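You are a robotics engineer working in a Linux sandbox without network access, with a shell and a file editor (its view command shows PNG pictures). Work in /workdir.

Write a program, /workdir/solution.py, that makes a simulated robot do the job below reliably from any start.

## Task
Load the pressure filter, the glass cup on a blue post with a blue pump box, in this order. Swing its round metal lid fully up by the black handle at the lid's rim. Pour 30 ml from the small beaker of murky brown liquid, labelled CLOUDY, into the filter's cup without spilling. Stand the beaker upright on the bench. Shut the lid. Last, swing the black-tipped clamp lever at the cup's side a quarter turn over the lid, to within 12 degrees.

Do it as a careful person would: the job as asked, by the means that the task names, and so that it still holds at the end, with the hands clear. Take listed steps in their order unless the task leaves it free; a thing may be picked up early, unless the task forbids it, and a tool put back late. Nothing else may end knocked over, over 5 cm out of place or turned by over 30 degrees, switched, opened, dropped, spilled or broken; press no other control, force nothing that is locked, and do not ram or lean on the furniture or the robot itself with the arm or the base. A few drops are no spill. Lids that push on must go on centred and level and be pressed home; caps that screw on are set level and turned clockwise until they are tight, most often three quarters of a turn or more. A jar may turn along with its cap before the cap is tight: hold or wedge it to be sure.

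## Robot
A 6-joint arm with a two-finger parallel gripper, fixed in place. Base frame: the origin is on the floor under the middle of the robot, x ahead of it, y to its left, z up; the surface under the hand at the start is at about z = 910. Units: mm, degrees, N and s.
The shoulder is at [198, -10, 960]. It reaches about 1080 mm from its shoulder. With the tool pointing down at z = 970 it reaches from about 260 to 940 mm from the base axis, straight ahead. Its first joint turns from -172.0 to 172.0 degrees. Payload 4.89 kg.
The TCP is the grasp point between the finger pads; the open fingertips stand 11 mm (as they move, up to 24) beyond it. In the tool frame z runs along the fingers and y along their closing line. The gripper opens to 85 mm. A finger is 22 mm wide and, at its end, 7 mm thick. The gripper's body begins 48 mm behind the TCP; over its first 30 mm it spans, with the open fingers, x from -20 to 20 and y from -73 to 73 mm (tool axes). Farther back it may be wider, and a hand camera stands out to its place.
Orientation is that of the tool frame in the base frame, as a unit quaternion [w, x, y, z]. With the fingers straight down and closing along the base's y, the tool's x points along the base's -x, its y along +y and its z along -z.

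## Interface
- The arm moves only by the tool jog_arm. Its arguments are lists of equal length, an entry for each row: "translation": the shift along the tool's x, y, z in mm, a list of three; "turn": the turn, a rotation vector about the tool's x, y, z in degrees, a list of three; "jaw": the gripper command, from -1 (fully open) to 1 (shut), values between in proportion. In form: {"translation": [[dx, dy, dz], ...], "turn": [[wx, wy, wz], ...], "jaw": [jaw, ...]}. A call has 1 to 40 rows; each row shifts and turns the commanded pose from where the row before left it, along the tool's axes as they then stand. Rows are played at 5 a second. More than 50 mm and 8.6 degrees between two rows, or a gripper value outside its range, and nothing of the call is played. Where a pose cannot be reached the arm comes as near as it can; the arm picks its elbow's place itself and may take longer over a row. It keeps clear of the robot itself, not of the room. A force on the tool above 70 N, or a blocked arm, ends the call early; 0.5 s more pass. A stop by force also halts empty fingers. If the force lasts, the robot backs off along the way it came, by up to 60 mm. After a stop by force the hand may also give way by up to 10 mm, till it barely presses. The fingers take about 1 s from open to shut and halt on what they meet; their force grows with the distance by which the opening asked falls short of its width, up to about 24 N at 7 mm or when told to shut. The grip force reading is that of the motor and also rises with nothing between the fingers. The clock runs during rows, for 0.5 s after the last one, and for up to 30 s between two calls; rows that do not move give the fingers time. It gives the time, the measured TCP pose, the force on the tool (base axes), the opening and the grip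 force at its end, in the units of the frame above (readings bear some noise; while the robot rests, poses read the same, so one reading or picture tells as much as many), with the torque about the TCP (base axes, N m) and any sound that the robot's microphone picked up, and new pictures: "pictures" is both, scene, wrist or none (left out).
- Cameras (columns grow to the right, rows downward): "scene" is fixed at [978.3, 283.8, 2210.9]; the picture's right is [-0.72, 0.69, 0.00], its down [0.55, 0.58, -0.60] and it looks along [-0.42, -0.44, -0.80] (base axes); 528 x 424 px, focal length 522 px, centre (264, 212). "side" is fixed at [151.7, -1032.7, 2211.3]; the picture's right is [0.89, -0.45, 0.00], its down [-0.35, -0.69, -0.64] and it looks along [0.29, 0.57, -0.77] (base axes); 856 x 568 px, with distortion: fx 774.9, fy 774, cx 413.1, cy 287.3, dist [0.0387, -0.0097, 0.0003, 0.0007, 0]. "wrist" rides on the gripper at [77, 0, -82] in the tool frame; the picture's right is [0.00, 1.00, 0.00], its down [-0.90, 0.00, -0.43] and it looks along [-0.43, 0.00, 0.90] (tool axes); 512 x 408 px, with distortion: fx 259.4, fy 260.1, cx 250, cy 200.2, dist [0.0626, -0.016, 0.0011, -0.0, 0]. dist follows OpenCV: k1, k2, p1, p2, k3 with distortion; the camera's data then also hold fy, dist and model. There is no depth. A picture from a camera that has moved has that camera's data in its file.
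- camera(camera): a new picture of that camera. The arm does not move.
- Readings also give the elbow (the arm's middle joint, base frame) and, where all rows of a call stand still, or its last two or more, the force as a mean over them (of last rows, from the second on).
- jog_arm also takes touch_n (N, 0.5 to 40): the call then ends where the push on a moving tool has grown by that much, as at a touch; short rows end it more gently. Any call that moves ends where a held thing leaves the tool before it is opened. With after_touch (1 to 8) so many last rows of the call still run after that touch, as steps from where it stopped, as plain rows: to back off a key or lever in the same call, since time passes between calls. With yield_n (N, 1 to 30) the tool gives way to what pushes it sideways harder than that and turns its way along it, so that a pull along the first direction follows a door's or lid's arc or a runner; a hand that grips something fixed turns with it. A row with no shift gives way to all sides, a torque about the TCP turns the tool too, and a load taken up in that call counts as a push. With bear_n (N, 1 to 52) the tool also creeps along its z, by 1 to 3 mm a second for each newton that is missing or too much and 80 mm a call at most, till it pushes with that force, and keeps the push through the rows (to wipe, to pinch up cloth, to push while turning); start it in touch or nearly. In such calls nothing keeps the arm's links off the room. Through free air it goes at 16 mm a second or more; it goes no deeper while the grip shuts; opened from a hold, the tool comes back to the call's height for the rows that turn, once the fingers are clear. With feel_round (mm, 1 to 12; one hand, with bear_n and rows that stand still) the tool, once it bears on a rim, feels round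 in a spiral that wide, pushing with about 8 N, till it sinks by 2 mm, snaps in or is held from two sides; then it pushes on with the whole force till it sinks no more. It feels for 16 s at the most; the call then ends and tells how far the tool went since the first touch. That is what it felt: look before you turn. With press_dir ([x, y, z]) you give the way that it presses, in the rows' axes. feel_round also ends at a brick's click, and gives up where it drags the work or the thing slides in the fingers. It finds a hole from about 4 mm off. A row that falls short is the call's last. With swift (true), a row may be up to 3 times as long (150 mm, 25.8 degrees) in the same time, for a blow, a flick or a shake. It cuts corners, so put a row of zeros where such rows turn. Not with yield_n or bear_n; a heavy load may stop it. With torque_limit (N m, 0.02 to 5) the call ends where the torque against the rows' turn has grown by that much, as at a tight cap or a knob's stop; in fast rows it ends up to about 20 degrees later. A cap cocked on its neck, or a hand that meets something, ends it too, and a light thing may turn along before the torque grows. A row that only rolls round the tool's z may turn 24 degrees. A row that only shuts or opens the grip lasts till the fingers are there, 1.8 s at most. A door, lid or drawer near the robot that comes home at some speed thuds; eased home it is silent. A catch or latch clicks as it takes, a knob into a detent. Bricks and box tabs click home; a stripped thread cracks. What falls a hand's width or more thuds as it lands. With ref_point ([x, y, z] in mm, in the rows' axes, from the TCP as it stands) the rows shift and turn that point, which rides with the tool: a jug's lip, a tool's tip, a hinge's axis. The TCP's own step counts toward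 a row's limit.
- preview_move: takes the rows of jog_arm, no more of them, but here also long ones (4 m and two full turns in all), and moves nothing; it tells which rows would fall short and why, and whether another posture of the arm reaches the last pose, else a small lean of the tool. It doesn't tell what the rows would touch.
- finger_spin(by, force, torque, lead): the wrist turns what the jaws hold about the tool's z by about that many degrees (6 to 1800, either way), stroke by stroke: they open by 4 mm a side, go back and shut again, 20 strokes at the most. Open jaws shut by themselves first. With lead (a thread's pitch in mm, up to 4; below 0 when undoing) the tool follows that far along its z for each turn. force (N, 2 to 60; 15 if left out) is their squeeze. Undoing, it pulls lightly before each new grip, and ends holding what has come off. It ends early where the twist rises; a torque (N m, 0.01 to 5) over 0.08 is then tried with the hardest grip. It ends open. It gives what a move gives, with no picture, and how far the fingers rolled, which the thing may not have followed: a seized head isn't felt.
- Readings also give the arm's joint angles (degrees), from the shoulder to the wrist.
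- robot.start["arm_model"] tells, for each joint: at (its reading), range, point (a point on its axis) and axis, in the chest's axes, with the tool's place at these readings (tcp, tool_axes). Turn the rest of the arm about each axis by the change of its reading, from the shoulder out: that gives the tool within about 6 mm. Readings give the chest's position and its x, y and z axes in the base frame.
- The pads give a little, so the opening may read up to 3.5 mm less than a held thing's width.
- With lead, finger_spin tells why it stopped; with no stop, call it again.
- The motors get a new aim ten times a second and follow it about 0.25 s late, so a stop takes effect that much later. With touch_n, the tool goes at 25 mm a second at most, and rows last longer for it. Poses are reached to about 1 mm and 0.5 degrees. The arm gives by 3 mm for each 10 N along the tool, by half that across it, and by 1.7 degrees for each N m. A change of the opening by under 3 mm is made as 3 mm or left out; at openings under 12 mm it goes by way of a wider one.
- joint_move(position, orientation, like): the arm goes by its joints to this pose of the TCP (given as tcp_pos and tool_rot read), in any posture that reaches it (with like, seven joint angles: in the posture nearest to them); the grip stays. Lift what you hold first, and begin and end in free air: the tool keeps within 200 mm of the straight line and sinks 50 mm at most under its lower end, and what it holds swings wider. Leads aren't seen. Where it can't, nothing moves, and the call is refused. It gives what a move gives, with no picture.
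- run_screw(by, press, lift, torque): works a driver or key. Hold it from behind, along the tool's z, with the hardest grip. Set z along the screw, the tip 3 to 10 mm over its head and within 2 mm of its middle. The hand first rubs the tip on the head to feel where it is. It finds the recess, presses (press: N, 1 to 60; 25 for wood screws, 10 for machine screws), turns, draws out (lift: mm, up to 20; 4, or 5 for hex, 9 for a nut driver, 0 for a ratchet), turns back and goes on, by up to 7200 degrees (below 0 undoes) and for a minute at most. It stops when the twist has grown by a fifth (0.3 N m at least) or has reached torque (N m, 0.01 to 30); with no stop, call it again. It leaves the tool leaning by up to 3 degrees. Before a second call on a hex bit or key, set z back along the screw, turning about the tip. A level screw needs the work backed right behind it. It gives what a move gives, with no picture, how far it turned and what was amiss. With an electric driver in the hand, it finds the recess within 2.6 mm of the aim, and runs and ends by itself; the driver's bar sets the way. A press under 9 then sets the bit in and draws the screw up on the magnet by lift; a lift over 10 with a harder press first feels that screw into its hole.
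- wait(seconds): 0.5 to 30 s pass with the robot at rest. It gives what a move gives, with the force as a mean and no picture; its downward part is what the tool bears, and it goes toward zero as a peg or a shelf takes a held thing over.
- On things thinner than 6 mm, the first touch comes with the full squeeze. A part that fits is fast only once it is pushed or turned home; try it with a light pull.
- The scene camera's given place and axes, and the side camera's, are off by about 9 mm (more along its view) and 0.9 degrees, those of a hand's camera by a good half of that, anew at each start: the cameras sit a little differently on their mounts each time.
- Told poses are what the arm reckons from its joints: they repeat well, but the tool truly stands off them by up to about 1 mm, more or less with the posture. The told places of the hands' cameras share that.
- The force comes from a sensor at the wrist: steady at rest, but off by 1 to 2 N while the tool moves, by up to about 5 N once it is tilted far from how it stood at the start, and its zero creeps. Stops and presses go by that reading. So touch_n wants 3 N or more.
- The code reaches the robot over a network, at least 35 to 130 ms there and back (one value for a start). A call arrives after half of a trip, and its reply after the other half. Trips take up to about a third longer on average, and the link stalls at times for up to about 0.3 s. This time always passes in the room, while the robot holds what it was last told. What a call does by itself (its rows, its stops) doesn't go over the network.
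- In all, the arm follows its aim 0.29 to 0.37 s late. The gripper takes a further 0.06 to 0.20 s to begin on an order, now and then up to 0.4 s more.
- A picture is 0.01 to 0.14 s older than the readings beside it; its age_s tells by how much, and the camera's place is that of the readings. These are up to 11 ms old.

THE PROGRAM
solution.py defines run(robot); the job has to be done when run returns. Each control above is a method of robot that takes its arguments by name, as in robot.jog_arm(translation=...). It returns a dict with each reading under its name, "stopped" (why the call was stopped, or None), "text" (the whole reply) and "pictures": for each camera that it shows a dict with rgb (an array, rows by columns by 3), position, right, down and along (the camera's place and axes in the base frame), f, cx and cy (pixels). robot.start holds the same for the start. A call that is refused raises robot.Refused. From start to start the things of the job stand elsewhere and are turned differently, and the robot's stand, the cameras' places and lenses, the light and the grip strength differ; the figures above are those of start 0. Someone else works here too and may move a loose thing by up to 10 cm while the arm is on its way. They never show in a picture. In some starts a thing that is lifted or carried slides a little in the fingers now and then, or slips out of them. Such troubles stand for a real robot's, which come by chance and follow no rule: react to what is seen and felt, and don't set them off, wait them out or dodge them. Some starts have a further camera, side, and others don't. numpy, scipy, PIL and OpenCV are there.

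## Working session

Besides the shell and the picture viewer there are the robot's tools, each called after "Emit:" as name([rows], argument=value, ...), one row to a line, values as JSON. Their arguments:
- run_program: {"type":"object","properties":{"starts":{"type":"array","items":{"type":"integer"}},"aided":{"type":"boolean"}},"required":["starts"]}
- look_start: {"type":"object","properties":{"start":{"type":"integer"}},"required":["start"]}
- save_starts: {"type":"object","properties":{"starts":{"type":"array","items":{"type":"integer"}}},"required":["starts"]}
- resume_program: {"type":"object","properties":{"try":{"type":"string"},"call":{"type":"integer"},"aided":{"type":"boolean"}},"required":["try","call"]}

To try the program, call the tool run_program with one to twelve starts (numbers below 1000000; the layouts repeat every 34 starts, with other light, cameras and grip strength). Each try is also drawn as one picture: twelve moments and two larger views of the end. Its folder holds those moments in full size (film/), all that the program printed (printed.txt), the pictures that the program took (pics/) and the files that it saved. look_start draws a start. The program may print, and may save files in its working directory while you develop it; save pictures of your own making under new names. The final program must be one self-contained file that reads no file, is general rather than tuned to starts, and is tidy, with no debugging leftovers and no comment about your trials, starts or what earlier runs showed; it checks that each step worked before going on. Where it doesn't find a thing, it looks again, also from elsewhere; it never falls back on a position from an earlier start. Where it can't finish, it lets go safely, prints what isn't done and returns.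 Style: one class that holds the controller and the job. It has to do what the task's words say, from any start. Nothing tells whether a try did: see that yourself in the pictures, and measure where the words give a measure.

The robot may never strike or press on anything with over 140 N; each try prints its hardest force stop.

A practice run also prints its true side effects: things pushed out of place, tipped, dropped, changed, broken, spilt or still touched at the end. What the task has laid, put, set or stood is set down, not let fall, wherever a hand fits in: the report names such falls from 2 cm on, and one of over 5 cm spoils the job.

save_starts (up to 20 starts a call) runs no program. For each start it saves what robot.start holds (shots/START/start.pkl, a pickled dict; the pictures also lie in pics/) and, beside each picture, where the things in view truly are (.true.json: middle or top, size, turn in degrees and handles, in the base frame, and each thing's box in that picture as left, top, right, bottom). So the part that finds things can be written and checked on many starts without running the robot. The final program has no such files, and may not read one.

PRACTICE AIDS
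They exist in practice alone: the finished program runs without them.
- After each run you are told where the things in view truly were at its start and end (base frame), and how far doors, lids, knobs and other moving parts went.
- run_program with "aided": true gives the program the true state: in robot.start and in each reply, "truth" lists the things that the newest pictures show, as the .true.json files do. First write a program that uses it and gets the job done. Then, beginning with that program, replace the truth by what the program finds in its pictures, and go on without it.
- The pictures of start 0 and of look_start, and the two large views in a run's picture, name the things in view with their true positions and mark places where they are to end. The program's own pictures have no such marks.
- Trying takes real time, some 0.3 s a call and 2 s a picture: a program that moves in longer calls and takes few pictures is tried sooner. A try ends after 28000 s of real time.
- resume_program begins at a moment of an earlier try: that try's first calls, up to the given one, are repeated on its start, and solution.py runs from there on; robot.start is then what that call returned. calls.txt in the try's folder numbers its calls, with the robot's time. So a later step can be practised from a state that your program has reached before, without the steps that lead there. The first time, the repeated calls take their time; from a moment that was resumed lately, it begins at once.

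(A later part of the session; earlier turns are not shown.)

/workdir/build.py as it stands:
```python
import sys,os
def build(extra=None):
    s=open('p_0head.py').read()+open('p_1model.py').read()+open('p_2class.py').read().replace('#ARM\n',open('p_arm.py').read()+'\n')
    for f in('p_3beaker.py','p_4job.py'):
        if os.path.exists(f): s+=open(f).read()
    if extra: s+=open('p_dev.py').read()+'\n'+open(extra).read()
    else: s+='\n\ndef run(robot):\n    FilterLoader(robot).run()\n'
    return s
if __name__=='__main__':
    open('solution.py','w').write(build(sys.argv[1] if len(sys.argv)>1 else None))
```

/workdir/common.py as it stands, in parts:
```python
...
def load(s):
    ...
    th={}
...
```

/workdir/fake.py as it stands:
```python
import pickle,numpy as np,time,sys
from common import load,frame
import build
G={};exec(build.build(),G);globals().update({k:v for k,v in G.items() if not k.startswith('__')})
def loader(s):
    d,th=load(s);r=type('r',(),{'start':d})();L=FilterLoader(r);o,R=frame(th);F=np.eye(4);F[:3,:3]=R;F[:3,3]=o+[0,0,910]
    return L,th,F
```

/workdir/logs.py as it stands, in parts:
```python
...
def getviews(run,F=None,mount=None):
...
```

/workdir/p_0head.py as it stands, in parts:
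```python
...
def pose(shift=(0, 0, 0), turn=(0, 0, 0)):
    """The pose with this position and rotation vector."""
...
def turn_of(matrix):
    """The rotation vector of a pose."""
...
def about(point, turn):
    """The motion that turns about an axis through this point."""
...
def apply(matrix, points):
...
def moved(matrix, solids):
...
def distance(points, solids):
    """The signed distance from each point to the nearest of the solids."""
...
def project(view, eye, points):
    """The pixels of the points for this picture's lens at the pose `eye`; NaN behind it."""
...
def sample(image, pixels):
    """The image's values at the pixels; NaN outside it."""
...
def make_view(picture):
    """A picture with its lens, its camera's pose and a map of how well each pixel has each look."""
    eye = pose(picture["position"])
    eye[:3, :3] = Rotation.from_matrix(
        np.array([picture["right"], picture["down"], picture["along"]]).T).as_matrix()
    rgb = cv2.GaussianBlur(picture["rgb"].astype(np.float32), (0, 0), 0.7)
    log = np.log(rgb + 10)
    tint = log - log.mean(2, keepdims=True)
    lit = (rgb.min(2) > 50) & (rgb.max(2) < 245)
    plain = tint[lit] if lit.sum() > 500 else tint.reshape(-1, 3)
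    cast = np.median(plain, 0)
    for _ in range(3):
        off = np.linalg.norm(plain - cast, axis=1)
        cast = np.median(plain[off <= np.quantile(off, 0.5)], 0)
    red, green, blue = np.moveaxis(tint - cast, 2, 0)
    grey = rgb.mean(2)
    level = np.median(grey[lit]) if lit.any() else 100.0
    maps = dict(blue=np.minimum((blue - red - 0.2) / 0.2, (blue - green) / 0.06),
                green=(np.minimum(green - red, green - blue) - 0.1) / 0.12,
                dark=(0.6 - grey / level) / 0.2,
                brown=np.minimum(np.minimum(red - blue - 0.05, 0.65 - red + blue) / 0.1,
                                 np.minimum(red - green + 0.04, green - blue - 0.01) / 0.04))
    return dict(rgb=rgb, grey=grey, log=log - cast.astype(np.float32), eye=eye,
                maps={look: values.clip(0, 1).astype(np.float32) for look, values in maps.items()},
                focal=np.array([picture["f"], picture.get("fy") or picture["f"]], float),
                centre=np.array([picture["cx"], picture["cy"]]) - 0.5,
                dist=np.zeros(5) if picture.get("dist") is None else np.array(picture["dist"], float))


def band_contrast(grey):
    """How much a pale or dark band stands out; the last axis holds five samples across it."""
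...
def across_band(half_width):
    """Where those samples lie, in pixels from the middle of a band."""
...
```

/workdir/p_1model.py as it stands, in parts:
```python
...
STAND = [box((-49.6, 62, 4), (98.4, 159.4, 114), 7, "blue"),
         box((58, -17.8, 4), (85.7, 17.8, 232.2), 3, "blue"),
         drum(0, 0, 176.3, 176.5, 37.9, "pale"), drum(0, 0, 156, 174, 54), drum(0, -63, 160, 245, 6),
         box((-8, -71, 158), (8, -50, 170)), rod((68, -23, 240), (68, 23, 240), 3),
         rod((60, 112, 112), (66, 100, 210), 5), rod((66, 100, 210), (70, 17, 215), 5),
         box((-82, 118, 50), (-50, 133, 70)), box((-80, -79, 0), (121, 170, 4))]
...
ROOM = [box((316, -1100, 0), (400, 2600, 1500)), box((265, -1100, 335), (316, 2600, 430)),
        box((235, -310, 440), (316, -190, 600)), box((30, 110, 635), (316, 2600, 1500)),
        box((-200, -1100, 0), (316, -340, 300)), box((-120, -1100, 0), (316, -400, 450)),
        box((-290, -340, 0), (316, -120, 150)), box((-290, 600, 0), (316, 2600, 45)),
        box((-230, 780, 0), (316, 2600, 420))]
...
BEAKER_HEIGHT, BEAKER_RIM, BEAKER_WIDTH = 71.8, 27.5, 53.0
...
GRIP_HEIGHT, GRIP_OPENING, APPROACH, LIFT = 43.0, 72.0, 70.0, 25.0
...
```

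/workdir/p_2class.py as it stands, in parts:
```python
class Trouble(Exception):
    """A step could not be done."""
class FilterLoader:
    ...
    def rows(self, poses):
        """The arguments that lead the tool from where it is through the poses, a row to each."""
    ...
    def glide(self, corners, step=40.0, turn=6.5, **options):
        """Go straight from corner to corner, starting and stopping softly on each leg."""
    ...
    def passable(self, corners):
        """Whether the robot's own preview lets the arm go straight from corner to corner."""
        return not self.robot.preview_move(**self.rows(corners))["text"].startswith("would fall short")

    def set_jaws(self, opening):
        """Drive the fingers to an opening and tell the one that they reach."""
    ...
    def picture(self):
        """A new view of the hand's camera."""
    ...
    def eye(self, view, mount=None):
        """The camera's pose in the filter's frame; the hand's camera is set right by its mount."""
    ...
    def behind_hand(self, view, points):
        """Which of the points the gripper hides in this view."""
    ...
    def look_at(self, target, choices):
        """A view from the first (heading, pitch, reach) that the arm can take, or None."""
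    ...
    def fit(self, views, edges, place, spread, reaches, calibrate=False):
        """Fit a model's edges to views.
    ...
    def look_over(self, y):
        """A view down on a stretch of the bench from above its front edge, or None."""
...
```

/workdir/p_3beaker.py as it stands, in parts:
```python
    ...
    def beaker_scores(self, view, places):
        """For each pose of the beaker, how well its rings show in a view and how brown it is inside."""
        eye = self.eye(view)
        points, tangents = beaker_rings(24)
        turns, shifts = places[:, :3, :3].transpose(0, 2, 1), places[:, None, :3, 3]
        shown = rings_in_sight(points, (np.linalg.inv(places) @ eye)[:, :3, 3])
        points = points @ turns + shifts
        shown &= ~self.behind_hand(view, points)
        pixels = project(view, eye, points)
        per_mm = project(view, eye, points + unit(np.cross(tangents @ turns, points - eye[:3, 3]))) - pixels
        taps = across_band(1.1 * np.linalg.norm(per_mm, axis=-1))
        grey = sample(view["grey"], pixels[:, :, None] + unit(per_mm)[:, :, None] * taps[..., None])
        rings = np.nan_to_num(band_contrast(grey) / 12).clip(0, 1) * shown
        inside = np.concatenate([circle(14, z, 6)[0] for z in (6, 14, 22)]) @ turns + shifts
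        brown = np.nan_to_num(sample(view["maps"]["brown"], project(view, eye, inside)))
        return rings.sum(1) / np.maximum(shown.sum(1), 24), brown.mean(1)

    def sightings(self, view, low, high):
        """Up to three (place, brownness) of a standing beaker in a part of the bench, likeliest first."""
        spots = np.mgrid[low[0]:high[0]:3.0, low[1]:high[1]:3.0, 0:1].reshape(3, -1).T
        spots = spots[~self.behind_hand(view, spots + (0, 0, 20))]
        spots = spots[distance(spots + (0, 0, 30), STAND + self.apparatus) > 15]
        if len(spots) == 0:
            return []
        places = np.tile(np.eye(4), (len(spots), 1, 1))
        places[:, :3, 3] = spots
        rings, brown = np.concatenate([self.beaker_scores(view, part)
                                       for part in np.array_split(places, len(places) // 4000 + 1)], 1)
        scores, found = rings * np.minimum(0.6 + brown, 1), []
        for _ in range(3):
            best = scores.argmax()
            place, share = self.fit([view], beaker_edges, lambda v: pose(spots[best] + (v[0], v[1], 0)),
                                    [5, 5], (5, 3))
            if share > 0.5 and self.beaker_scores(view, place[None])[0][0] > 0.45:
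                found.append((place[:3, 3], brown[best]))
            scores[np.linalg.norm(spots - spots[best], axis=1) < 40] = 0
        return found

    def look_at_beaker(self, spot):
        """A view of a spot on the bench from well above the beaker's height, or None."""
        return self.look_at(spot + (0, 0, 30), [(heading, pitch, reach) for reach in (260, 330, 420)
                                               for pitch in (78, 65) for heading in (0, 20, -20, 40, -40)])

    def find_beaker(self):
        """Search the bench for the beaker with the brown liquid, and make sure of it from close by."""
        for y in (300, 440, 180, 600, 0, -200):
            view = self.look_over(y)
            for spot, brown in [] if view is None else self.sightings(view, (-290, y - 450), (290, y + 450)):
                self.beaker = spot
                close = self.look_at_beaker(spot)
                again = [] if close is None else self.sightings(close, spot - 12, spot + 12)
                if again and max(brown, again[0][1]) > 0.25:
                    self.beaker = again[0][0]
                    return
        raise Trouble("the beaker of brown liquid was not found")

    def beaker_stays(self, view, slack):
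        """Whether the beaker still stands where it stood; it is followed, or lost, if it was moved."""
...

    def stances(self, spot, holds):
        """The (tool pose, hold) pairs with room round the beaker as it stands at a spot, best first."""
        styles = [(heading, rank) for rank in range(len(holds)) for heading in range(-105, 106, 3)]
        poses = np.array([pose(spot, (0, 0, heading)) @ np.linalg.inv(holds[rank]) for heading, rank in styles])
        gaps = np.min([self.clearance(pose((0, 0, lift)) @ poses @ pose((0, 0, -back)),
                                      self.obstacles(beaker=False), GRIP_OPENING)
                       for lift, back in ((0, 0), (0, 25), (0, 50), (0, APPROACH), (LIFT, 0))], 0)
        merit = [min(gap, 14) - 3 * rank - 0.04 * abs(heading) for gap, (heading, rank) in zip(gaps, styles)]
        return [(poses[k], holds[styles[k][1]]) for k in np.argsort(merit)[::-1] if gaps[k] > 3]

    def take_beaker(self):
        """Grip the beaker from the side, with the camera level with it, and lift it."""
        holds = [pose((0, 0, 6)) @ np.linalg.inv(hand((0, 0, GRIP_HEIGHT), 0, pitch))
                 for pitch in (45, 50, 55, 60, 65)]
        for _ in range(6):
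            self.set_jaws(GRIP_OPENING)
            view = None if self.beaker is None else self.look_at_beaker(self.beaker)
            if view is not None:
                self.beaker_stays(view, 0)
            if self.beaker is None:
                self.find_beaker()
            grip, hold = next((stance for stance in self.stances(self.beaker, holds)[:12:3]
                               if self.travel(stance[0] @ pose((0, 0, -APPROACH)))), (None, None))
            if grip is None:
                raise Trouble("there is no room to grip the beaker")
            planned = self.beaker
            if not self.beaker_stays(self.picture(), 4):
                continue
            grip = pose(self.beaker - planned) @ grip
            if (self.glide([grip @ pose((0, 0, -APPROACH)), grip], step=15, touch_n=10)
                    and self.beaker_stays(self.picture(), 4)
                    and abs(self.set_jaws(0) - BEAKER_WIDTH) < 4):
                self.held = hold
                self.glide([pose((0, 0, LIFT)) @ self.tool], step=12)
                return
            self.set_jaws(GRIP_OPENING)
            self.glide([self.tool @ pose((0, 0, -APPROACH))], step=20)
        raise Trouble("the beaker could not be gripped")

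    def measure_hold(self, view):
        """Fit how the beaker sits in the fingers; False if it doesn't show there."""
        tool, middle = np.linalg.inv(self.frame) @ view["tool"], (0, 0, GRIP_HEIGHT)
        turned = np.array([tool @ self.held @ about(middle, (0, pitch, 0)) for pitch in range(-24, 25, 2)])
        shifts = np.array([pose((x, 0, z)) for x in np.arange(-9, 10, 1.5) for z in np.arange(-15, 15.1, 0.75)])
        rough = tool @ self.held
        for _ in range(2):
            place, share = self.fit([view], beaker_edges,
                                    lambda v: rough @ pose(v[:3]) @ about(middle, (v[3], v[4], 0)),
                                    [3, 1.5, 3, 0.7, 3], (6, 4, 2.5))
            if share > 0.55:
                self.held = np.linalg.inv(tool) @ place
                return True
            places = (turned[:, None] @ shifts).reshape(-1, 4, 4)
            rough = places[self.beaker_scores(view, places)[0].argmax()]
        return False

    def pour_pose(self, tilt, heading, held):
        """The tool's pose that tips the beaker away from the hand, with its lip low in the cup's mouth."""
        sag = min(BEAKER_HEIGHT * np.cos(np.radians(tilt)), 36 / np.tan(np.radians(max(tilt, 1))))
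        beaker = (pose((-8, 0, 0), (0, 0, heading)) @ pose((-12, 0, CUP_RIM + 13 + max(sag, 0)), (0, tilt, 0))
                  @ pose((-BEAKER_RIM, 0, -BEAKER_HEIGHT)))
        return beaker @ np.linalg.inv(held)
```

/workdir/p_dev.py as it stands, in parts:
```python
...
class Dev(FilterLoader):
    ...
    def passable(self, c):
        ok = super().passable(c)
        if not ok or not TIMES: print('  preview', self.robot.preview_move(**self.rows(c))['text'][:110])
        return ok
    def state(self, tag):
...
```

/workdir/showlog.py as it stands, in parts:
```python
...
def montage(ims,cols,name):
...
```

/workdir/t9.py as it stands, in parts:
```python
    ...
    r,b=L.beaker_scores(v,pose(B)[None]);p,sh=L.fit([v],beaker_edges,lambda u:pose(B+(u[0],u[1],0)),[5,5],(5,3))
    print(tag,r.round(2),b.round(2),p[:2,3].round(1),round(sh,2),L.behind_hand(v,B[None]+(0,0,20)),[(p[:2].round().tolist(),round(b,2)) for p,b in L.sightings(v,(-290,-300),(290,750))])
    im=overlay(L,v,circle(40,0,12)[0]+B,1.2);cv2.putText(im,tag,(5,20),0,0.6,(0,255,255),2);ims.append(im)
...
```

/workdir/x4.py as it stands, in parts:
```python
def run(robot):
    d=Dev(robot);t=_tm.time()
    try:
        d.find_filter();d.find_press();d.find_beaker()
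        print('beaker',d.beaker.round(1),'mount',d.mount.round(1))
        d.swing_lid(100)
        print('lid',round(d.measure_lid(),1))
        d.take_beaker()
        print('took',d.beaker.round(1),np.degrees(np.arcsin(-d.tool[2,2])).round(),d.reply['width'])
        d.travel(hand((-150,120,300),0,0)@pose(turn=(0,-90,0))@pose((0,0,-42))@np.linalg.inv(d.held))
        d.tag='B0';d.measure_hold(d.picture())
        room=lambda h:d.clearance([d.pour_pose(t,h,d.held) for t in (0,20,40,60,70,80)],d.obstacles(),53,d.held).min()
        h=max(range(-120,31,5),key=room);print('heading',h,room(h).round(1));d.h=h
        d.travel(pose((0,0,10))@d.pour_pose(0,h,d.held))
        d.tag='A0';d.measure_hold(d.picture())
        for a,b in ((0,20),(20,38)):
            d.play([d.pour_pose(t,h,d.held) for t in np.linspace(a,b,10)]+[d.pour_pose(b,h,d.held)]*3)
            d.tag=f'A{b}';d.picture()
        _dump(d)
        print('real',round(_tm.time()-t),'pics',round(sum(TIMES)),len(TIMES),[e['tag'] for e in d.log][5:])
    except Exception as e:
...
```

View /workdir/v/m.png

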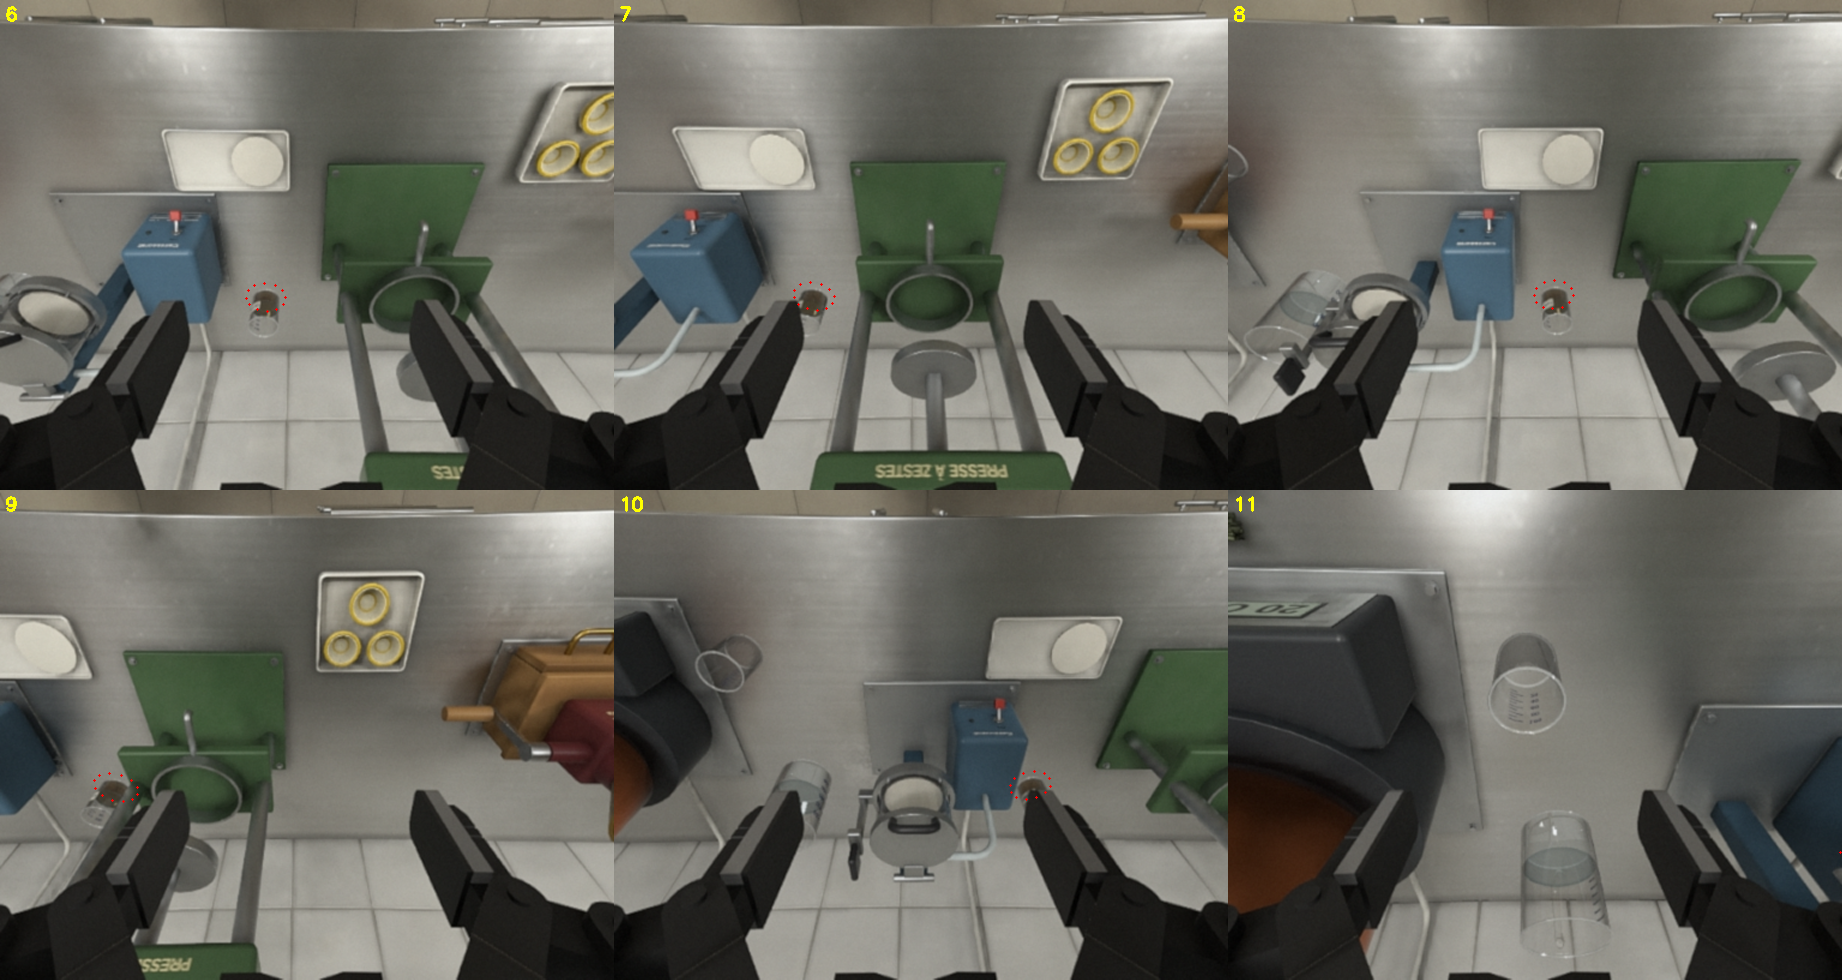

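```bash
cd /workdir && python3 - <<'EOF'
s=open('p_3beaker.py').read()
s=s.replace('''        taps = across_band(1.1 * np.linalg.norm(per_mm, axis=-1))
''','''        scale = np.linalg.norm(per_mm, axis=-1)
        taps = across_band(1.1 * scale)
''').replace("np.nan_to_num(band_contrast(grey) / 12)","np.nan_to_num(band_contrast(grey) / np.minimum(14 * scale, 12))")
old=s[s.index("    def sightings"):s.index("    def stances")]
new='''    def sightings(self, view, low, high):
        """The three likeliest (place, certainty, brownness) of a beaker on a part of the bench."""
        spots = np.mgrid[low[0]:high[0]:3.0, low[1]:high[1]:3.0, 0:1].reshape(3, -1).T
        spots = spots[~self.behind_hand(view, spots + (0, 0, 20))]
        spots = spots[distance(spots + (0, 0, 30), STAND + self.apparatus) > 15]
        spots = spots[distance(spots + (0, 0, 160), ROOM) > 0]
        if len(spots) == 0:
            return []
        places = np.tile(np.eye(4), (len(spots), 1, 1))
        places[:, :3, 3] = spots
        rings, brown = np.concatenate([self.beaker_scores(view, part)
                                       for part in np.array_split(places, len(places) // 4000 + 1)], 1)
        scores, found = rings + 0.4 * brown, []
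        while len(found) < 3 and scores.max() > 0.4:
            best = scores.argmax()
            place, share = self.fit([view], beaker_edges, lambda v: pose(spots[best] + (v[0], v[1], 0)),
                                    [5, 5], (5, 3))
            found.append((place[:3, 3], min(share, self.beaker_scores(view, place[None])[0][0]), brown[best]))
            scores[np.linalg.norm(spots - spots[best], axis=1) < 40] = 0
        return found

    def beaker_near(self, view, spot, span):
        """The place and brownness of a beaker that shows clearly near a spot, or (None, 0)."""
        for reach in (9, span):
            for place, certainty, brown in self.sightings(view, spot - reach, spot + reach):
                if certainty > 0.48:
                    return place, brown
        return None, 0.0

    def look_at_beaker(self, spot):
        """A view of a spot on the bench from well above the beaker's height, or None."""
        return self.look_at(spot + (0, 0, 30), [(heading, pitch, reach) for reach in (260, 330, 420)
                                               for pitch in (78, 65) for heading in (0, 20, -20, 40, -40)])

    def find_beaker(self):
        """Search the bench for the beaker with the brown liquid, and make sure of it from close by."""
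        for y in (300, 440, 180, 600, 0, -200):
            view = self.look_over(y)
            for spot, certainty, brown in [] if view is None else self.sightings(view, (-290, y - 450), (290, y + 450)):
                if brown < 0.25 and certainty < 0.5:
                    continue
                self.beaker = spot
                close = self.look_at_beaker(spot)
                self.beaker, tint = (None, 0.0) if close is None else self.beaker_near(close, spot, 120)
                if self.beaker is not None and max(brown, tint) > 0.25:
                    return
        raise Trouble("the beaker of brown liquid was not found")

    def beaker_stays(self, view):
        """Whether the beaker still stands where it stood; it is followed, or lost, if it was moved."""
        before = self.beaker
        self.beaker = self.beaker_near(view, before, 120)[0]
        return self.beaker is not None and np.linalg.norm(self.beaker - before) < 4

'''
s=s.replace(old,new).replace("self.beaker_stays(view, 0)","self.beaker_stays(view)").replace("self.beaker_stays(self.picture(), 4)","self.beaker_stays(self.picture())")
open('p_3beaker.py','w').write(s)
s=open('p_2class.py').read()
s=s.replace('''return not self.robot.preview_move(**self.rows(corners))["text"].startswith("would fall short")''','''return "would fall short" not in self.robot.preview_move(**self.rows(corners))["text"]''')
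open('p_2class.py','w').write(s)
s=open('p_dev.py').read()
s=s.replace("if not ok or not TIMES: print('  preview', self.robot.preview_move(**self.rows(c))['text'][:110])","if not ok and TIMES: print('  preview', self.robot.preview_move(**self.rows(c))['text'][:110])")
open('p_dev.py','w').write(s)
EOF
sed -i 's/\[(p\[:2\].round().tolist(),round(b,2)) for p,b in/[(p[:2].round().tolist(),float(round(q,2)),float(round(b,2))) for p,q,b in/' t9.py; python3 t9.py 011_start27 6 7 8 9 10 11;python3 t9.py 009_start16 6 7 9 10 11; python3 t9.py 004_start4 5; python3 build.py x4.py
```

```text
['0_survey', '1_calibrate', '2_calibrate', '3_calibrate', '4_calibrate', '5_find_press', '6_find_beaker', '7_find_beaker', '8_find_beaker', '9_find_beaker', '10_find_beaker', '11_look_at_beaker', '12_look_at_beaker']
6 [0.44] [0.79] [154.7 234.7] 0.36 [False] [([156.0, 237.0], 0.38, 0.91), ([-131.0, 677.0], 0.33, 0.93), ([-131.0, 738.0], 0.3, 0.76)]
7 [0.16] [1.] [154.4 239.1] 0.24 [False] [([-191.0, 703.0], 0.31, 0.98), ([-130.0, 669.0], 0.28, 1.0), ([154.0, 237.0], 0.3, 0.99)]
8 [0.55] [0.75] [157.  237.2] 0.45 [False] [([157.0, 239.0], 0.48, 0.77), ([247.0, 28.0], 0.4, 0.0), ([228.0, -203.0], 0.44, 0.0)]
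9 [0.47] [0.96] [155.  236.9] 0.41 [False] [([154.0, 237.0], 0.42, 0.98), ([-156.0, 651.0], 0.38, 0.57), ([-200.0, 690.0], 0.27, 0.99)]
10 [0.27] [0.49] [155.  236.3] 0.89 [ True] [([-127.0, -250.0], 0.84, 0.1), ([245.0, 126.0], 0.6, 0.0), ([173.0, 14.0], 0.34, 0.13)]
11 [0.] [0.] [156.3 236.9] 0.0 [ True] []
['0_survey', '1_calibrate', '2_calibrate', '3_calibrate', '4_calibrate', '5_find_press', '6_find_beaker', '7_look_at_beaker', '8_measure_lid', '9_look_at_beaker', '10_take_beaker', '11_take_beaker', '12_B0', '13_A0', '14_A20', '15_A38']
6 [0.94] [0.5] [-210.9  442.4] 0.9 [False] [([-211.0, 442.0], 0.9, 0.49), ([-131.0, 677.0], 0.34, 0.94), ([-270.0, 265.0], 0.37, 0.0)]
7 [0.89] [0.36] [-210.7  441.9] 0.93 [False] [([-211.0, 442.0], 0.91, 0.32), ([-122.0, 688.0], 0.36, 0.78), ([-184.0, 667.0], 0.46, 0.38)]
9 [0.85] [0.31] [-210.7  441.8] 0.91 [False] [([-211.0, 442.0], 0.89, 0.28), ([-127.0, 666.0], 0.25, 0.93), ([-186.0, 666.0], 0.36, 0.37)]
10 [0.71] [0.83] [-210.   442.1] 0.7 [False] [([-210.0, 442.0], 0.7, 0.73), ([-87.0, 697.0], 0.18, 0.51)]
11 [0.81] [0.93] [-210.1  441.9] 0.5 [False] [([-212.0, 442.0], 0.48, 0.9), ([-170.0, 453.0], 0.23, 0.69), ([24.0, 416.0], 0.27, 0.48)]
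['0_survey', '1_calibrate', '2_calibrate', '3_calibrate', '4_calibrate', '5_look_over']
5 [0.74] [0.96] [127.9 325.5] 0.67 [False] [([128.0, 325.0], 0.68, 0.98), ([-130.0, 676.0], 0.34, 0.95), ([-130.0, 736.0], 0.32, 0.95)]
```

```bash
cd /workdir && python3 - <<'EOF'
s=open('p_3beaker.py').read()
s=s.replace('''lambda v: pose(spots[best] + (v[0], v[1], 0)),
                                    [5, 5], (5, 3))
            found.append((place[:3, 3], min(share,''','''lambda v: pose(spots[best] + v), [5, 5, 0.3], (5, 3))
            found.append((place[:3, 3] * (1, 1, 0), min(share,''')
old=s[s.index("            if (self.glide([grip @ pose((0, 0, -APPROACH)), grip]"):s.index('        raise Trouble("the beaker could not be gripped")')]
new='''            if self.glide([grip @ pose((0, 0, -APPROACH)), grip], step=15, touch_n=10):
                seen = self.fit_hold(self.picture(), hold)
                if (seen is not None and np.linalg.norm(seen[:3, 3] - hold[:3, 3]) < 6
                        and abs(self.set_jaws(0) - BEAKER_WIDTH) < 4):
                    self.held = hold
                    self.glide([pose((0, 0, LIFT)) @ self.tool], step=12)
                    return
            self.set_jaws(GRIP_OPENING)
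            self.glide([self.tool @ pose((0, 0, -APPROACH))], step=20)
'''
s=s.replace(old,new)
old=s[s.index("    def measure_hold"):s.index("    def pour_pose")]
new='''    def fit_hold(self, view, expected):
        """The pose, in the tool's frame, of the beaker between the fingers; None if it isn't there."""
        tool, middle = np.linalg.inv(self.frame) @ view["tool"], (0, 0, GRIP_HEIGHT)
        turned = np.array([tool @ expected @ about(middle, (0, pitch, 0)) for pitch in range(-24, 25, 2)])
        shifts = np.array([pose((x, 0, z)) for x in np.arange(-9, 10, 1.5) for z in np.arange(-15, 15.1, 0.75)])
        places = (turned[:, None] @ shifts).reshape(-1, 4, 4)
        (place, share), (other, other_share) = (
            self.fit([view], beaker_edges, lambda v: rough @ pose(v[:3]) @ about(middle, (v[3], v[4], 0)),
                     [3, 1.5, 3, 0.5, 3], (6, 4, 2.5))
            for rough in (tool @ expected, places[self.beaker_scores(view, places)[0].argmax()]))
        if other_share > share + 0.08:
            place, share = other, other_share
        return np.linalg.inv(tool) @ place if share > 0.45 else None

'''
s=s.replace(old,new)
open('p_3beaker.py','w').write(s)
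s=open('p_0head.py').read()
old=s[s.index("                brown=np.minimum("):s.index("    return dict(rgb=rgb, grey")]
s=s.replace(old,'''                brown=np.min([(red - blue - 0.05) / 0.1, (0.65 - red + blue) / 0.1, (red - green + 0.04) / 0.04,
                              (green - blue - 0.01) / 0.04, (1.25 - grey / level) / 0.25], 0))
''')
open('p_0head.py','w').write(s)
s=open('x4.py').read()
s=s.replace("d.measure_hold(d.picture())","d.held=d.fit_hold(d.picture(),d.held)")
open('x4.py','w').write(s)
EOF
python3 t9.py 011_start27 6 7 | cut -c1-200; python3 t9.py 009_start16 6 7 10 11| tail -4; python3 build.py x4.py
```

```text
['0_survey', '1_calibrate', '2_calibrate', '3_calibrate', '4_calibrate', '5_find_press', '6_find_beaker', '7_find_beaker', '8_find_beaker', '9_find_beaker', '10_find_beaker', '11_look_at_beaker', '12_
6 [0.44] [0.79] [154.7 234.7] 0.36 [False] [([156.0, 237.0], 0.38, 0.91), ([-157.0, 675.0], 0.37, 0.42), ([-208.0, 650.0], 0.37, 0.1)]
7 [0.16] [1.] [154.4 239.1] 0.24 [False] [([154.0, 237.0], 0.3, 0.99), ([-157.0, 691.0], 0.36, 0.52), ([-215.0, 663.0], 0.42, 0.26)]
6 [0.94] [0.5] [-210.9  442.4] 0.9 [False] [([-211.0, 442.0], 0.9, 0.49), ([-270.0, 265.0], 0.37, 0.0), ([-157.0, 666.0], 0.39, 0.51)]
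7 [0.89] [0.36] [-210.7  441.9] 0.93 [False] [([-211.0, 442.0], 0.91, 0.32), ([-184.0, 667.0], 0.46, 0.32), ([-122.0, 688.0], 0.36, 0.37)]
10 [0.71] [0.82] [-210.   442.1] 0.7 [False] [([-210.0, 442.0], 0.7, 0.71)]
11 [0.81] [0.93] [-210.1  441.9] 0.5 [False] [([-211.0, 442.0], 0.7, 0.9), ([-170.0, 453.0], 0.23, 0.69), ([24.0, 417.0], 0.28, 0.48)]
```

Emit:
run_program(starts=[27,4,33], aided=true)

```text
start 27: the program ran to its end; ended at 106 s after 59 calls; force stops 0; side effects: beaker tipped; beaker is still touched; picture: runs/012_start27/film.png
truly, at the start (base frame, mm): lid of the pressure filter middle [459.0, -487.0, 1147.0], turned to -0.0 degrees (shut 0.0, open 100.0); small beaker middle [738.0, -431.0, 946.0], turned -2.0 degrees; filter cup middle [460.0, -488.0, 1109.0], turned -135.0 degrees; extraction bench worktop top [999.0, 26.0, 910.0], turned -135.0 degrees; lid clamp of the pressure filter middle [412.0, -529.0, 1164.0], turned to 0.0 degrees (shut 0.0, open 90.0); filter pad middle [460.0, -488.0, 1084.0], turned 45.0 degrees
truly, at the end (base frame, mm): lid of the pressure filter middle [514.0, -542.0, 1218.0], turned to 100.0 degrees (shut 0.0, open 100.0); small beaker middle [460.0, -429.0, 1179.0], turned -33.0 degrees; filter cup middle [460.0, -488.0, 1109.0], turned -135.0 degrees; lid clamp of the pressure filter middle [412.0, -529.0, 1164.0], turned to 0.0 degrees (shut 0.0, open 90.0); filter pad middle [460.0, -488.0, 1084.0], turned 45.0 degrees; pump switch of the pressure filter middle [499.0, -351.0, 971.0], turned to -0.0 degrees (shut 0.0, open 50.0); filter pad tray middle [508.0, -253.0, 914.0], turned 45.0 degrees; filter pad middle [537.0, -224.0, 916.0], turned 45.0 degrees; measuring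 jug middle [417.0, -743.0, 975.0], turned 135.0 degrees; small beaker middle [193.0, -575.0, 946.0], turned 45.0 degrees; platen of the peel press middle [799.0, -177.0, 1192.0], slid to 0.0 (shut 0.0, open 100.0)
truly, parts that move: lid of the pressure filter turns from 0 (shut) to 100 (open) degrees: -0 at the start, -0 to 100 on the way, 100 at the end; lid clamp of the pressure filter turns from 0 (shut) to 90 (open) degrees: 0 at the start, 0 to 0 on the way, 0 at the end; pump switch of the pressure filter turns from 0 (shut) to 50 (open) degrees: -0 at the start, -0 to -0 on the way, -0 at the end; power dial of the extraction isolator turns from 0 (shut) to 90 (open) degrees: 90 at the start, 90 to 90 on the way, 90 at the end; platen of the peel press slides from 0 (shut) to 100 (open) mm: 0 at the start, 0 to 0 on the way, 0 at the end; handwheel of the peel press turns from 0 (shut) to 1080 (open) degrees: 0 at the start, 0 to 0 on the way, 0 at the end; head of the copper still turns from 0 (shut) to 92 (open) degrees: -0 at the start, -0 to -0 on the way, -0 at the end
beaker [157.4 236.9   0. ] mount [-1.4 -0.1 -3.9 -0.2  0.5  0.1]
lid 100.2
took [157.5 237.2   0. ] 55.0 56.2
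heading -50 3.6
real 373 pics 28 16 ['5_find_press', '6_find_beaker', '7_look_at_beaker', '8_measure_lid', '9_look_at_beaker', '10_take_beaker', '11_take_beaker', '12_B0', '13_A0', '14_A20', '15_A38']

start 4: the program ran to its end; ended at 103 s after 56 calls; force stops 0; side effects: beaker is still touched; picture: runs/012_start4/film.png
truly, at the start (base frame, mm): lid of the pressure filter middle [619.0, -170.0, 1147.0], turned to -0.0 degrees (shut 0.0, open 100.0); small beaker middle [748.0, 155.0, 946.0], turned 149.0 degrees; filter cup middle [620.0, -170.0, 1109.0], turned -90.0 degrees; lid clamp of the pressure filter middle [616.0, -233.0, 1164.0], turned to 0.0 degrees (shut 0.0, open 90.0); filter pad middle [620.0, -170.0, 1084.0], turned 90.0 degrees
truly, at the end (base frame, mm): lid of the pressure filter middle [697.0, -170.0, 1218.0], turned to 100.0 degrees (shut 0.0, open 100.0); small beaker middle [587.0, -118.0, 1189.0], turned 40.0 degrees; filter cup middle [620.0, -170.0, 1109.0], turned -90.0 degrees; extraction bench worktop top [638.0, 575.0, 910.0], turned -90.0 degrees; lid clamp of the pressure filter middle [616.0, -233.0, 1164.0], turned to 0.0 degrees (shut 0.0, open 90.0); filter pad middle [620.0, -170.0, 1084.0], turned 90.0 degrees; pump switch of the pressure filter middle [551.0, -45.0, 971.0], turned to -0.0 degrees (shut 0.0, open 50.0); filter pad tray middle [442.0, 30.0, 914.0], turned 90.0 degrees; filter pad middle [442.0, 71.0, 916.0], turned 90.0 degrees; measuring jug middle [771.0, -380.0, 975.0], turned -180.0 degrees; platen of the peel press middle [640.0, 290.0, 1192.0], slid to 0.0 (shut 0.0, open 100.0); small beaker middle [447.0, -420.0, 946.0], turned 90.0 degrees
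truly, parts that move: lid of the pressure filter turns from 0 (shut) to 100 (open) degrees: -0 at the start, -0 to 100 on the way, 100 at the end; lid clamp of the pressure filter turns from 0 (shut) to 90 (open) degrees: 0 at the start, 0 to 0 on the way, 0 at the end; handwheel of the peel press turns from 0 (shut) to 1080 (open) degrees: 0 at the start, 0 to 0 on the way, 0 at the end; pump switch of the pressure filter turns from 0 (shut) to 50 (open) degrees: -0 at the start, -0 to -0 on the way, -0 at the end; power dial of the extraction isolator turns from 0 (shut) to 90 (open) degrees: 90 at the start, 90 to 90 on the way, 90 at the end; platen of the peel press slides from 0 (shut) to 100 (open) mm: 0 at the start, 0 to 0 on the way, 0 at the end; head of the copper still turns from 0 (shut) to 92 (open) degrees: -0 at the start, -0 to -0 on the way, -0 at the end
beaker [128.5 324.9   0. ] mount [ 6.8  5.7 -8.3  0.3  0.3  0.3]
lid 100.3
took [128.7 324.6   0. ] 45.0 54.0
heading -65 13.0
real 351 pics 26 16 ['5_find_press', '6_find_beaker', '7_look_at_beaker', '8_measure_lid', '9_look_at_beaker', '10_take_beaker', '11_take_beaker', '12_B0', '13_A0', '14_A20', '15_A38']

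start 33: the program ran to its end; ended at 102 s after 56 calls; force stops 0; side effects: beaker tipped; beaker is still touched; picture: runs/012_start33/film.png
truly, at the start (base frame, mm): lid of the pressure filter middle [719.0, -70.0, 1147.0], turned to -0.0 degrees (shut 0.0, open 100.0); small beaker middle [696.0, 134.0, 946.0], turned -171.0 degrees; filter cup middle [720.0, -70.0, 1109.0], turned -90.0 degrees; extraction bench worktop top [738.0, 675.0, 910.0], turned -90.0 degrees; lid clamp of the pressure filter middle [716.0, -133.0, 1164.0], turned to 0.0 degrees (shut 0.0, open 90.0)
truly, at the end (base frame, mm): lid of the pressure filter middle [797.0, -70.0, 1218.0], turned to 100.0 degrees (shut 0.0, open 100.0); small beaker middle [688.0, -20.0, 1186.0], turned -171.0 degrees; filter cup middle [720.0, -70.0, 1109.0], turned -90.0 degrees; extraction bench worktop top [738.0, 675.0, 910.0], turned -90.0 degrees; lid clamp of the pressure filter middle [716.0, -133.0, 1164.0], turned to 0.0 degrees (shut 0.0, open 90.0); filter pad middle [720.0, -70.0, 1084.0], turned 90.0 degrees; pump switch of the pressure filter middle [651.0, 55.0, 971.0], turned to -0.0 degrees (shut 0.0, open 50.0); filter pad tray middle [483.0, 130.0, 914.0], turned 90.0 degrees; measuring jug middle [871.0, -280.0, 975.0], turned -180.0 degrees; filter pad middle [483.0, 171.0, 916.0], turned 90.0 degrees; platen of the peel press middle [740.0, 390.0, 1192.0], slid to 0.0 (shut 0.0, open 100.0); small beaker middle [488.0, -320.0, 946.0], turned 90.0 degrees
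truly, parts that move: lid of the pressure filter turns from 0 (shut) to 100 (open) degrees: -0 at the start, -0 to 100 on the way, 100 at the end; lid clamp of the pressure filter turns from 0 (shut) to 90 (open) degrees: 0 at the start, 0 to 0 on the way, 0 at the end; pump switch of the pressure filter turns from 0 (shut) to 50 (open) degrees: -0 at the start, -0 to -0 on the way, -0 at the end; power dial of the extraction isolator turns from 0 (shut) to 90 (open) degrees: 90 at the start, 90 to 90 on the way, 90 at the end; platen of the peel press slides from 0 (shut) to 100 (open) mm: 0 at the start, 0 to 0 on the way, 0 at the end; handwheel of the peel press turns from 0 (shut) to 1080 (open) degrees: 0 at the start, 0 to 0 on the way, 0 at the end; head of the copper still turns from 0 (shut) to 92 (open) degrees: -0 at the start, -0 to -0 on the way, -0 at the end
beaker [-24.1 204.2   0. ] mount [ 2.1 -0.8  4.5 -0.2 -0.6  0.1]
lid 100.2
took [-23.5 203.5   0. ] 45.0 54.0
heading -65 13.0
real 365 pics 24 16 ['5_find_press', '6_find_beaker', '7_look_at_beaker', '8_measure_lid', '9_look_at_beaker', '10_take_beaker', '11_take_beaker', '12_B0', '13_A0', '14_A20', '15_A38']
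```

```bash
cd /workdir
python3 - <<'EOF'
import pickle,cv2,numpy as np
from showlog import montage
ims=[]
for r in ('012_start27','012_start4','012_start33'):
    for e in pickle.load(open(f'runs/{r}/log.pkl','rb'))[-4:]:
        im=e['pic']['rgb'][120:,160:350,::-1][::-1,::-1]
        ims.append(cv2.resize(im,None,fx=1.65,fy=1.65,interpolation=cv2.INTER_CUBIC))
montage(ims,6,'v/m.png')
EOF
```

```text
(no output)
```

View /workdir/v/m.png

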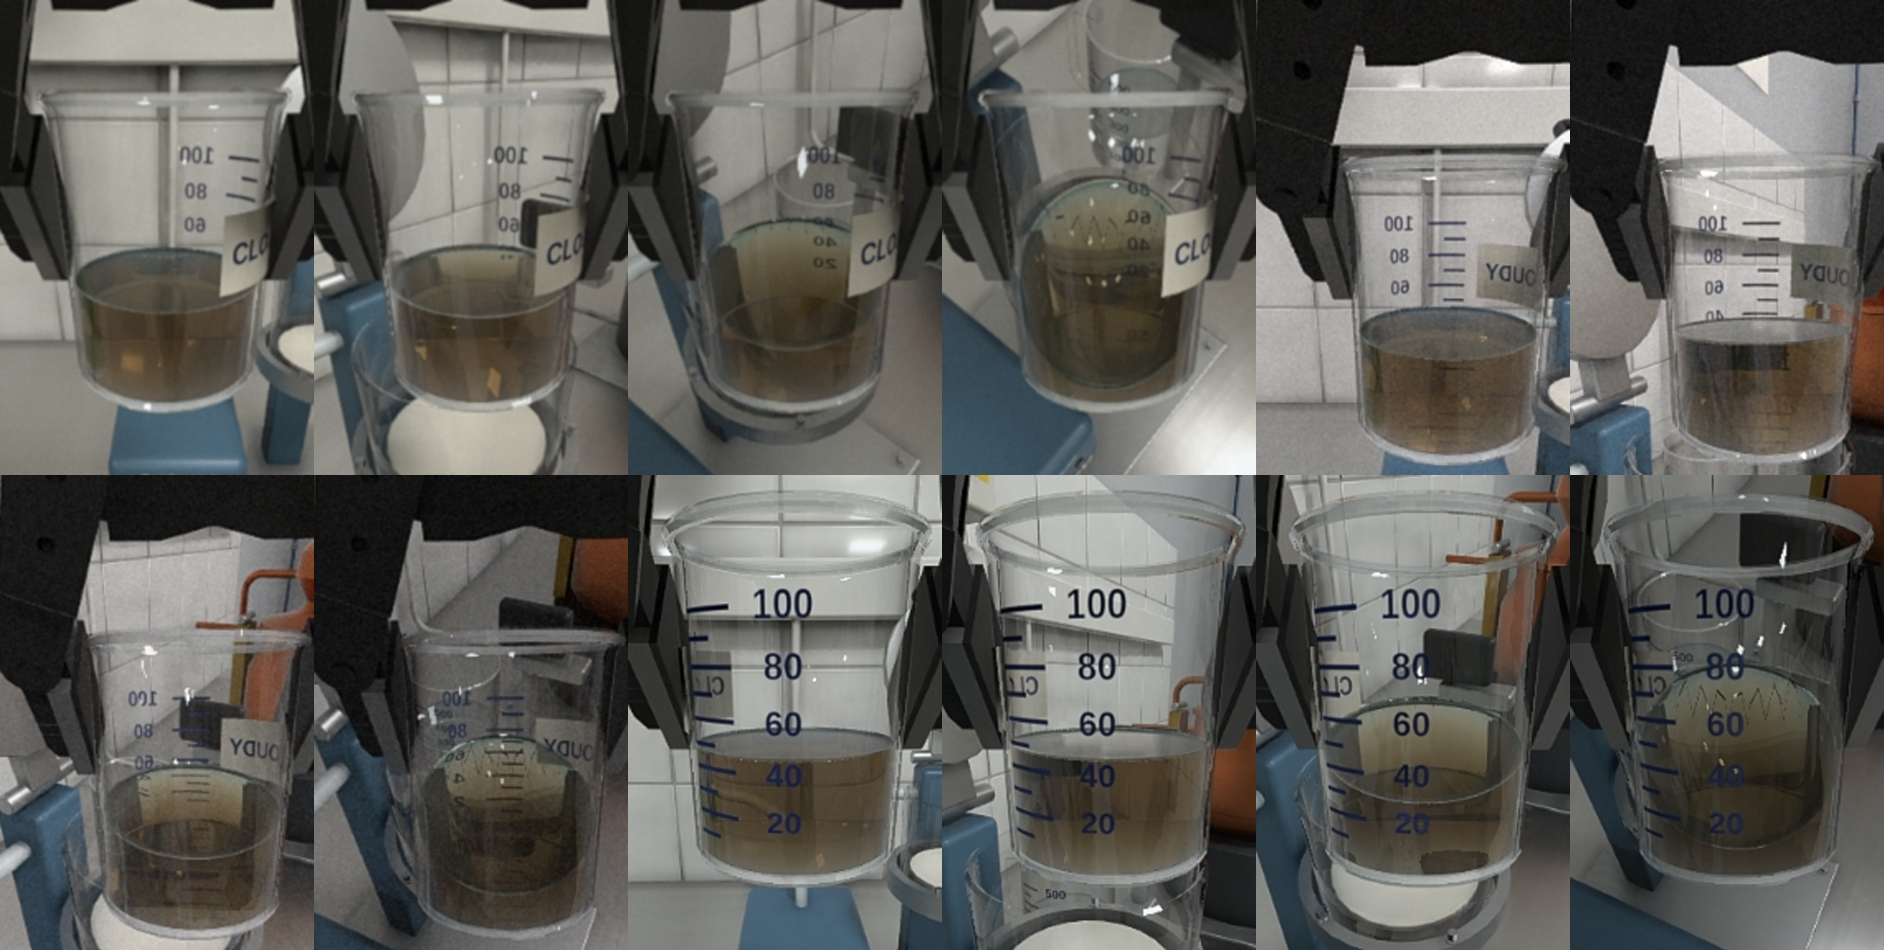

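```bash
cd /workdir && cat > lv.py <<'EOF'
from logs import *
def inhand(run,tags):
    L,V,th,F=getviews(run);out=[]
    for tag in tags:
        v=[V[k] for k in V if k.endswith(tag)][-1];H=L.fit_hold(v,v['e']['held'])
        out.append((run[4:]+' '+tag,L,v,np.linalg.inv(L.frame)@v['tool']@H,H))
    return out
def unwrap(L,v,B,r,phis,hs):
    P=np.stack(np.broadcast_arrays(r*np.cos(np.radians(phis)),r*np.sin(np.radians(phis)),hs[:,None]),-1)
    return sample(v['rgb'],project(v,L.eye(v),apply(B,P)))
if __name__=='__main__':
    S=inhand('006_start1',['over','back'])+inhand('007_start1',['back'])+inhand('009_start16',['B0','A0'])
    for r in('012_start27','012_start4','012_start33'): S+=inhand(r,['B0','A0'])
    ims=[];hs=np.arange(76,-3,-.1)
    for name,L,v,B,H in S:
        print(name,turn_of(B@np.linalg.inv(pose(turn=(0,0,np.degrees(np.arctan2(B[1,0],B[0,0])))))).round(2),(np.linalg.inv(B)@L.eye(v))[:3,3].round(1))
        im=np.nan_to_num(np.concatenate([unwrap(L,v,B,25.6,np.arange(120,240,1.4),hs),unwrap(L,v,B,25.6,np.arange(60,-60,-1.4),hs)],1))[:,:,::-1].astype(np.uint8).copy()
        for z in range(0,76,10): cv2.line(im,(80,760-z*10),(92,760-z*10),(0,0,255),1)
        cv2.putText(im,name[5:],(5,20),0,0.6,(0,255,255),2);ims.append(im)
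    montage(ims,11,'v/m.png')
EOF
python3 lv.py
```

```text
start1 over [0.36 0.33 0.  ] [-111.6    1.5   50.3]
start1 back [ 0.11 -0.14 -0.  ] [-111.5    1.4   50.5]
start1 back [ 0.52 -0.2  -0.  ] [-111.7    1.5   50.3]
start16 B0 [ 0.71 -0.17  0.  ] [-111.4   -0.6   43.7]
start16 A0 [ 0.59 -0.01 -0.  ] [-110.9   -0.8   41.8]
start27 B0 [ 0.14 -2.54  0.  ] [-107.6   -1.1   72.1]
start27 A0 [0.32 0.84 0.  ] [-108.8   -0.4   71. ]
start4 B0 [-0.49  9.82  0.04] [-124.     7.4   47.6]
start4 A0 [-2.86 -1.84  0.01] [-124.5    6.6   55.3]
start33 B0 [ 0.26 -0.22  0.  ] [-111.7    1.9   46.9]
start33 A0 [-0.28  0.14 -0.  ] [-112.1    2.4   46.7]
```

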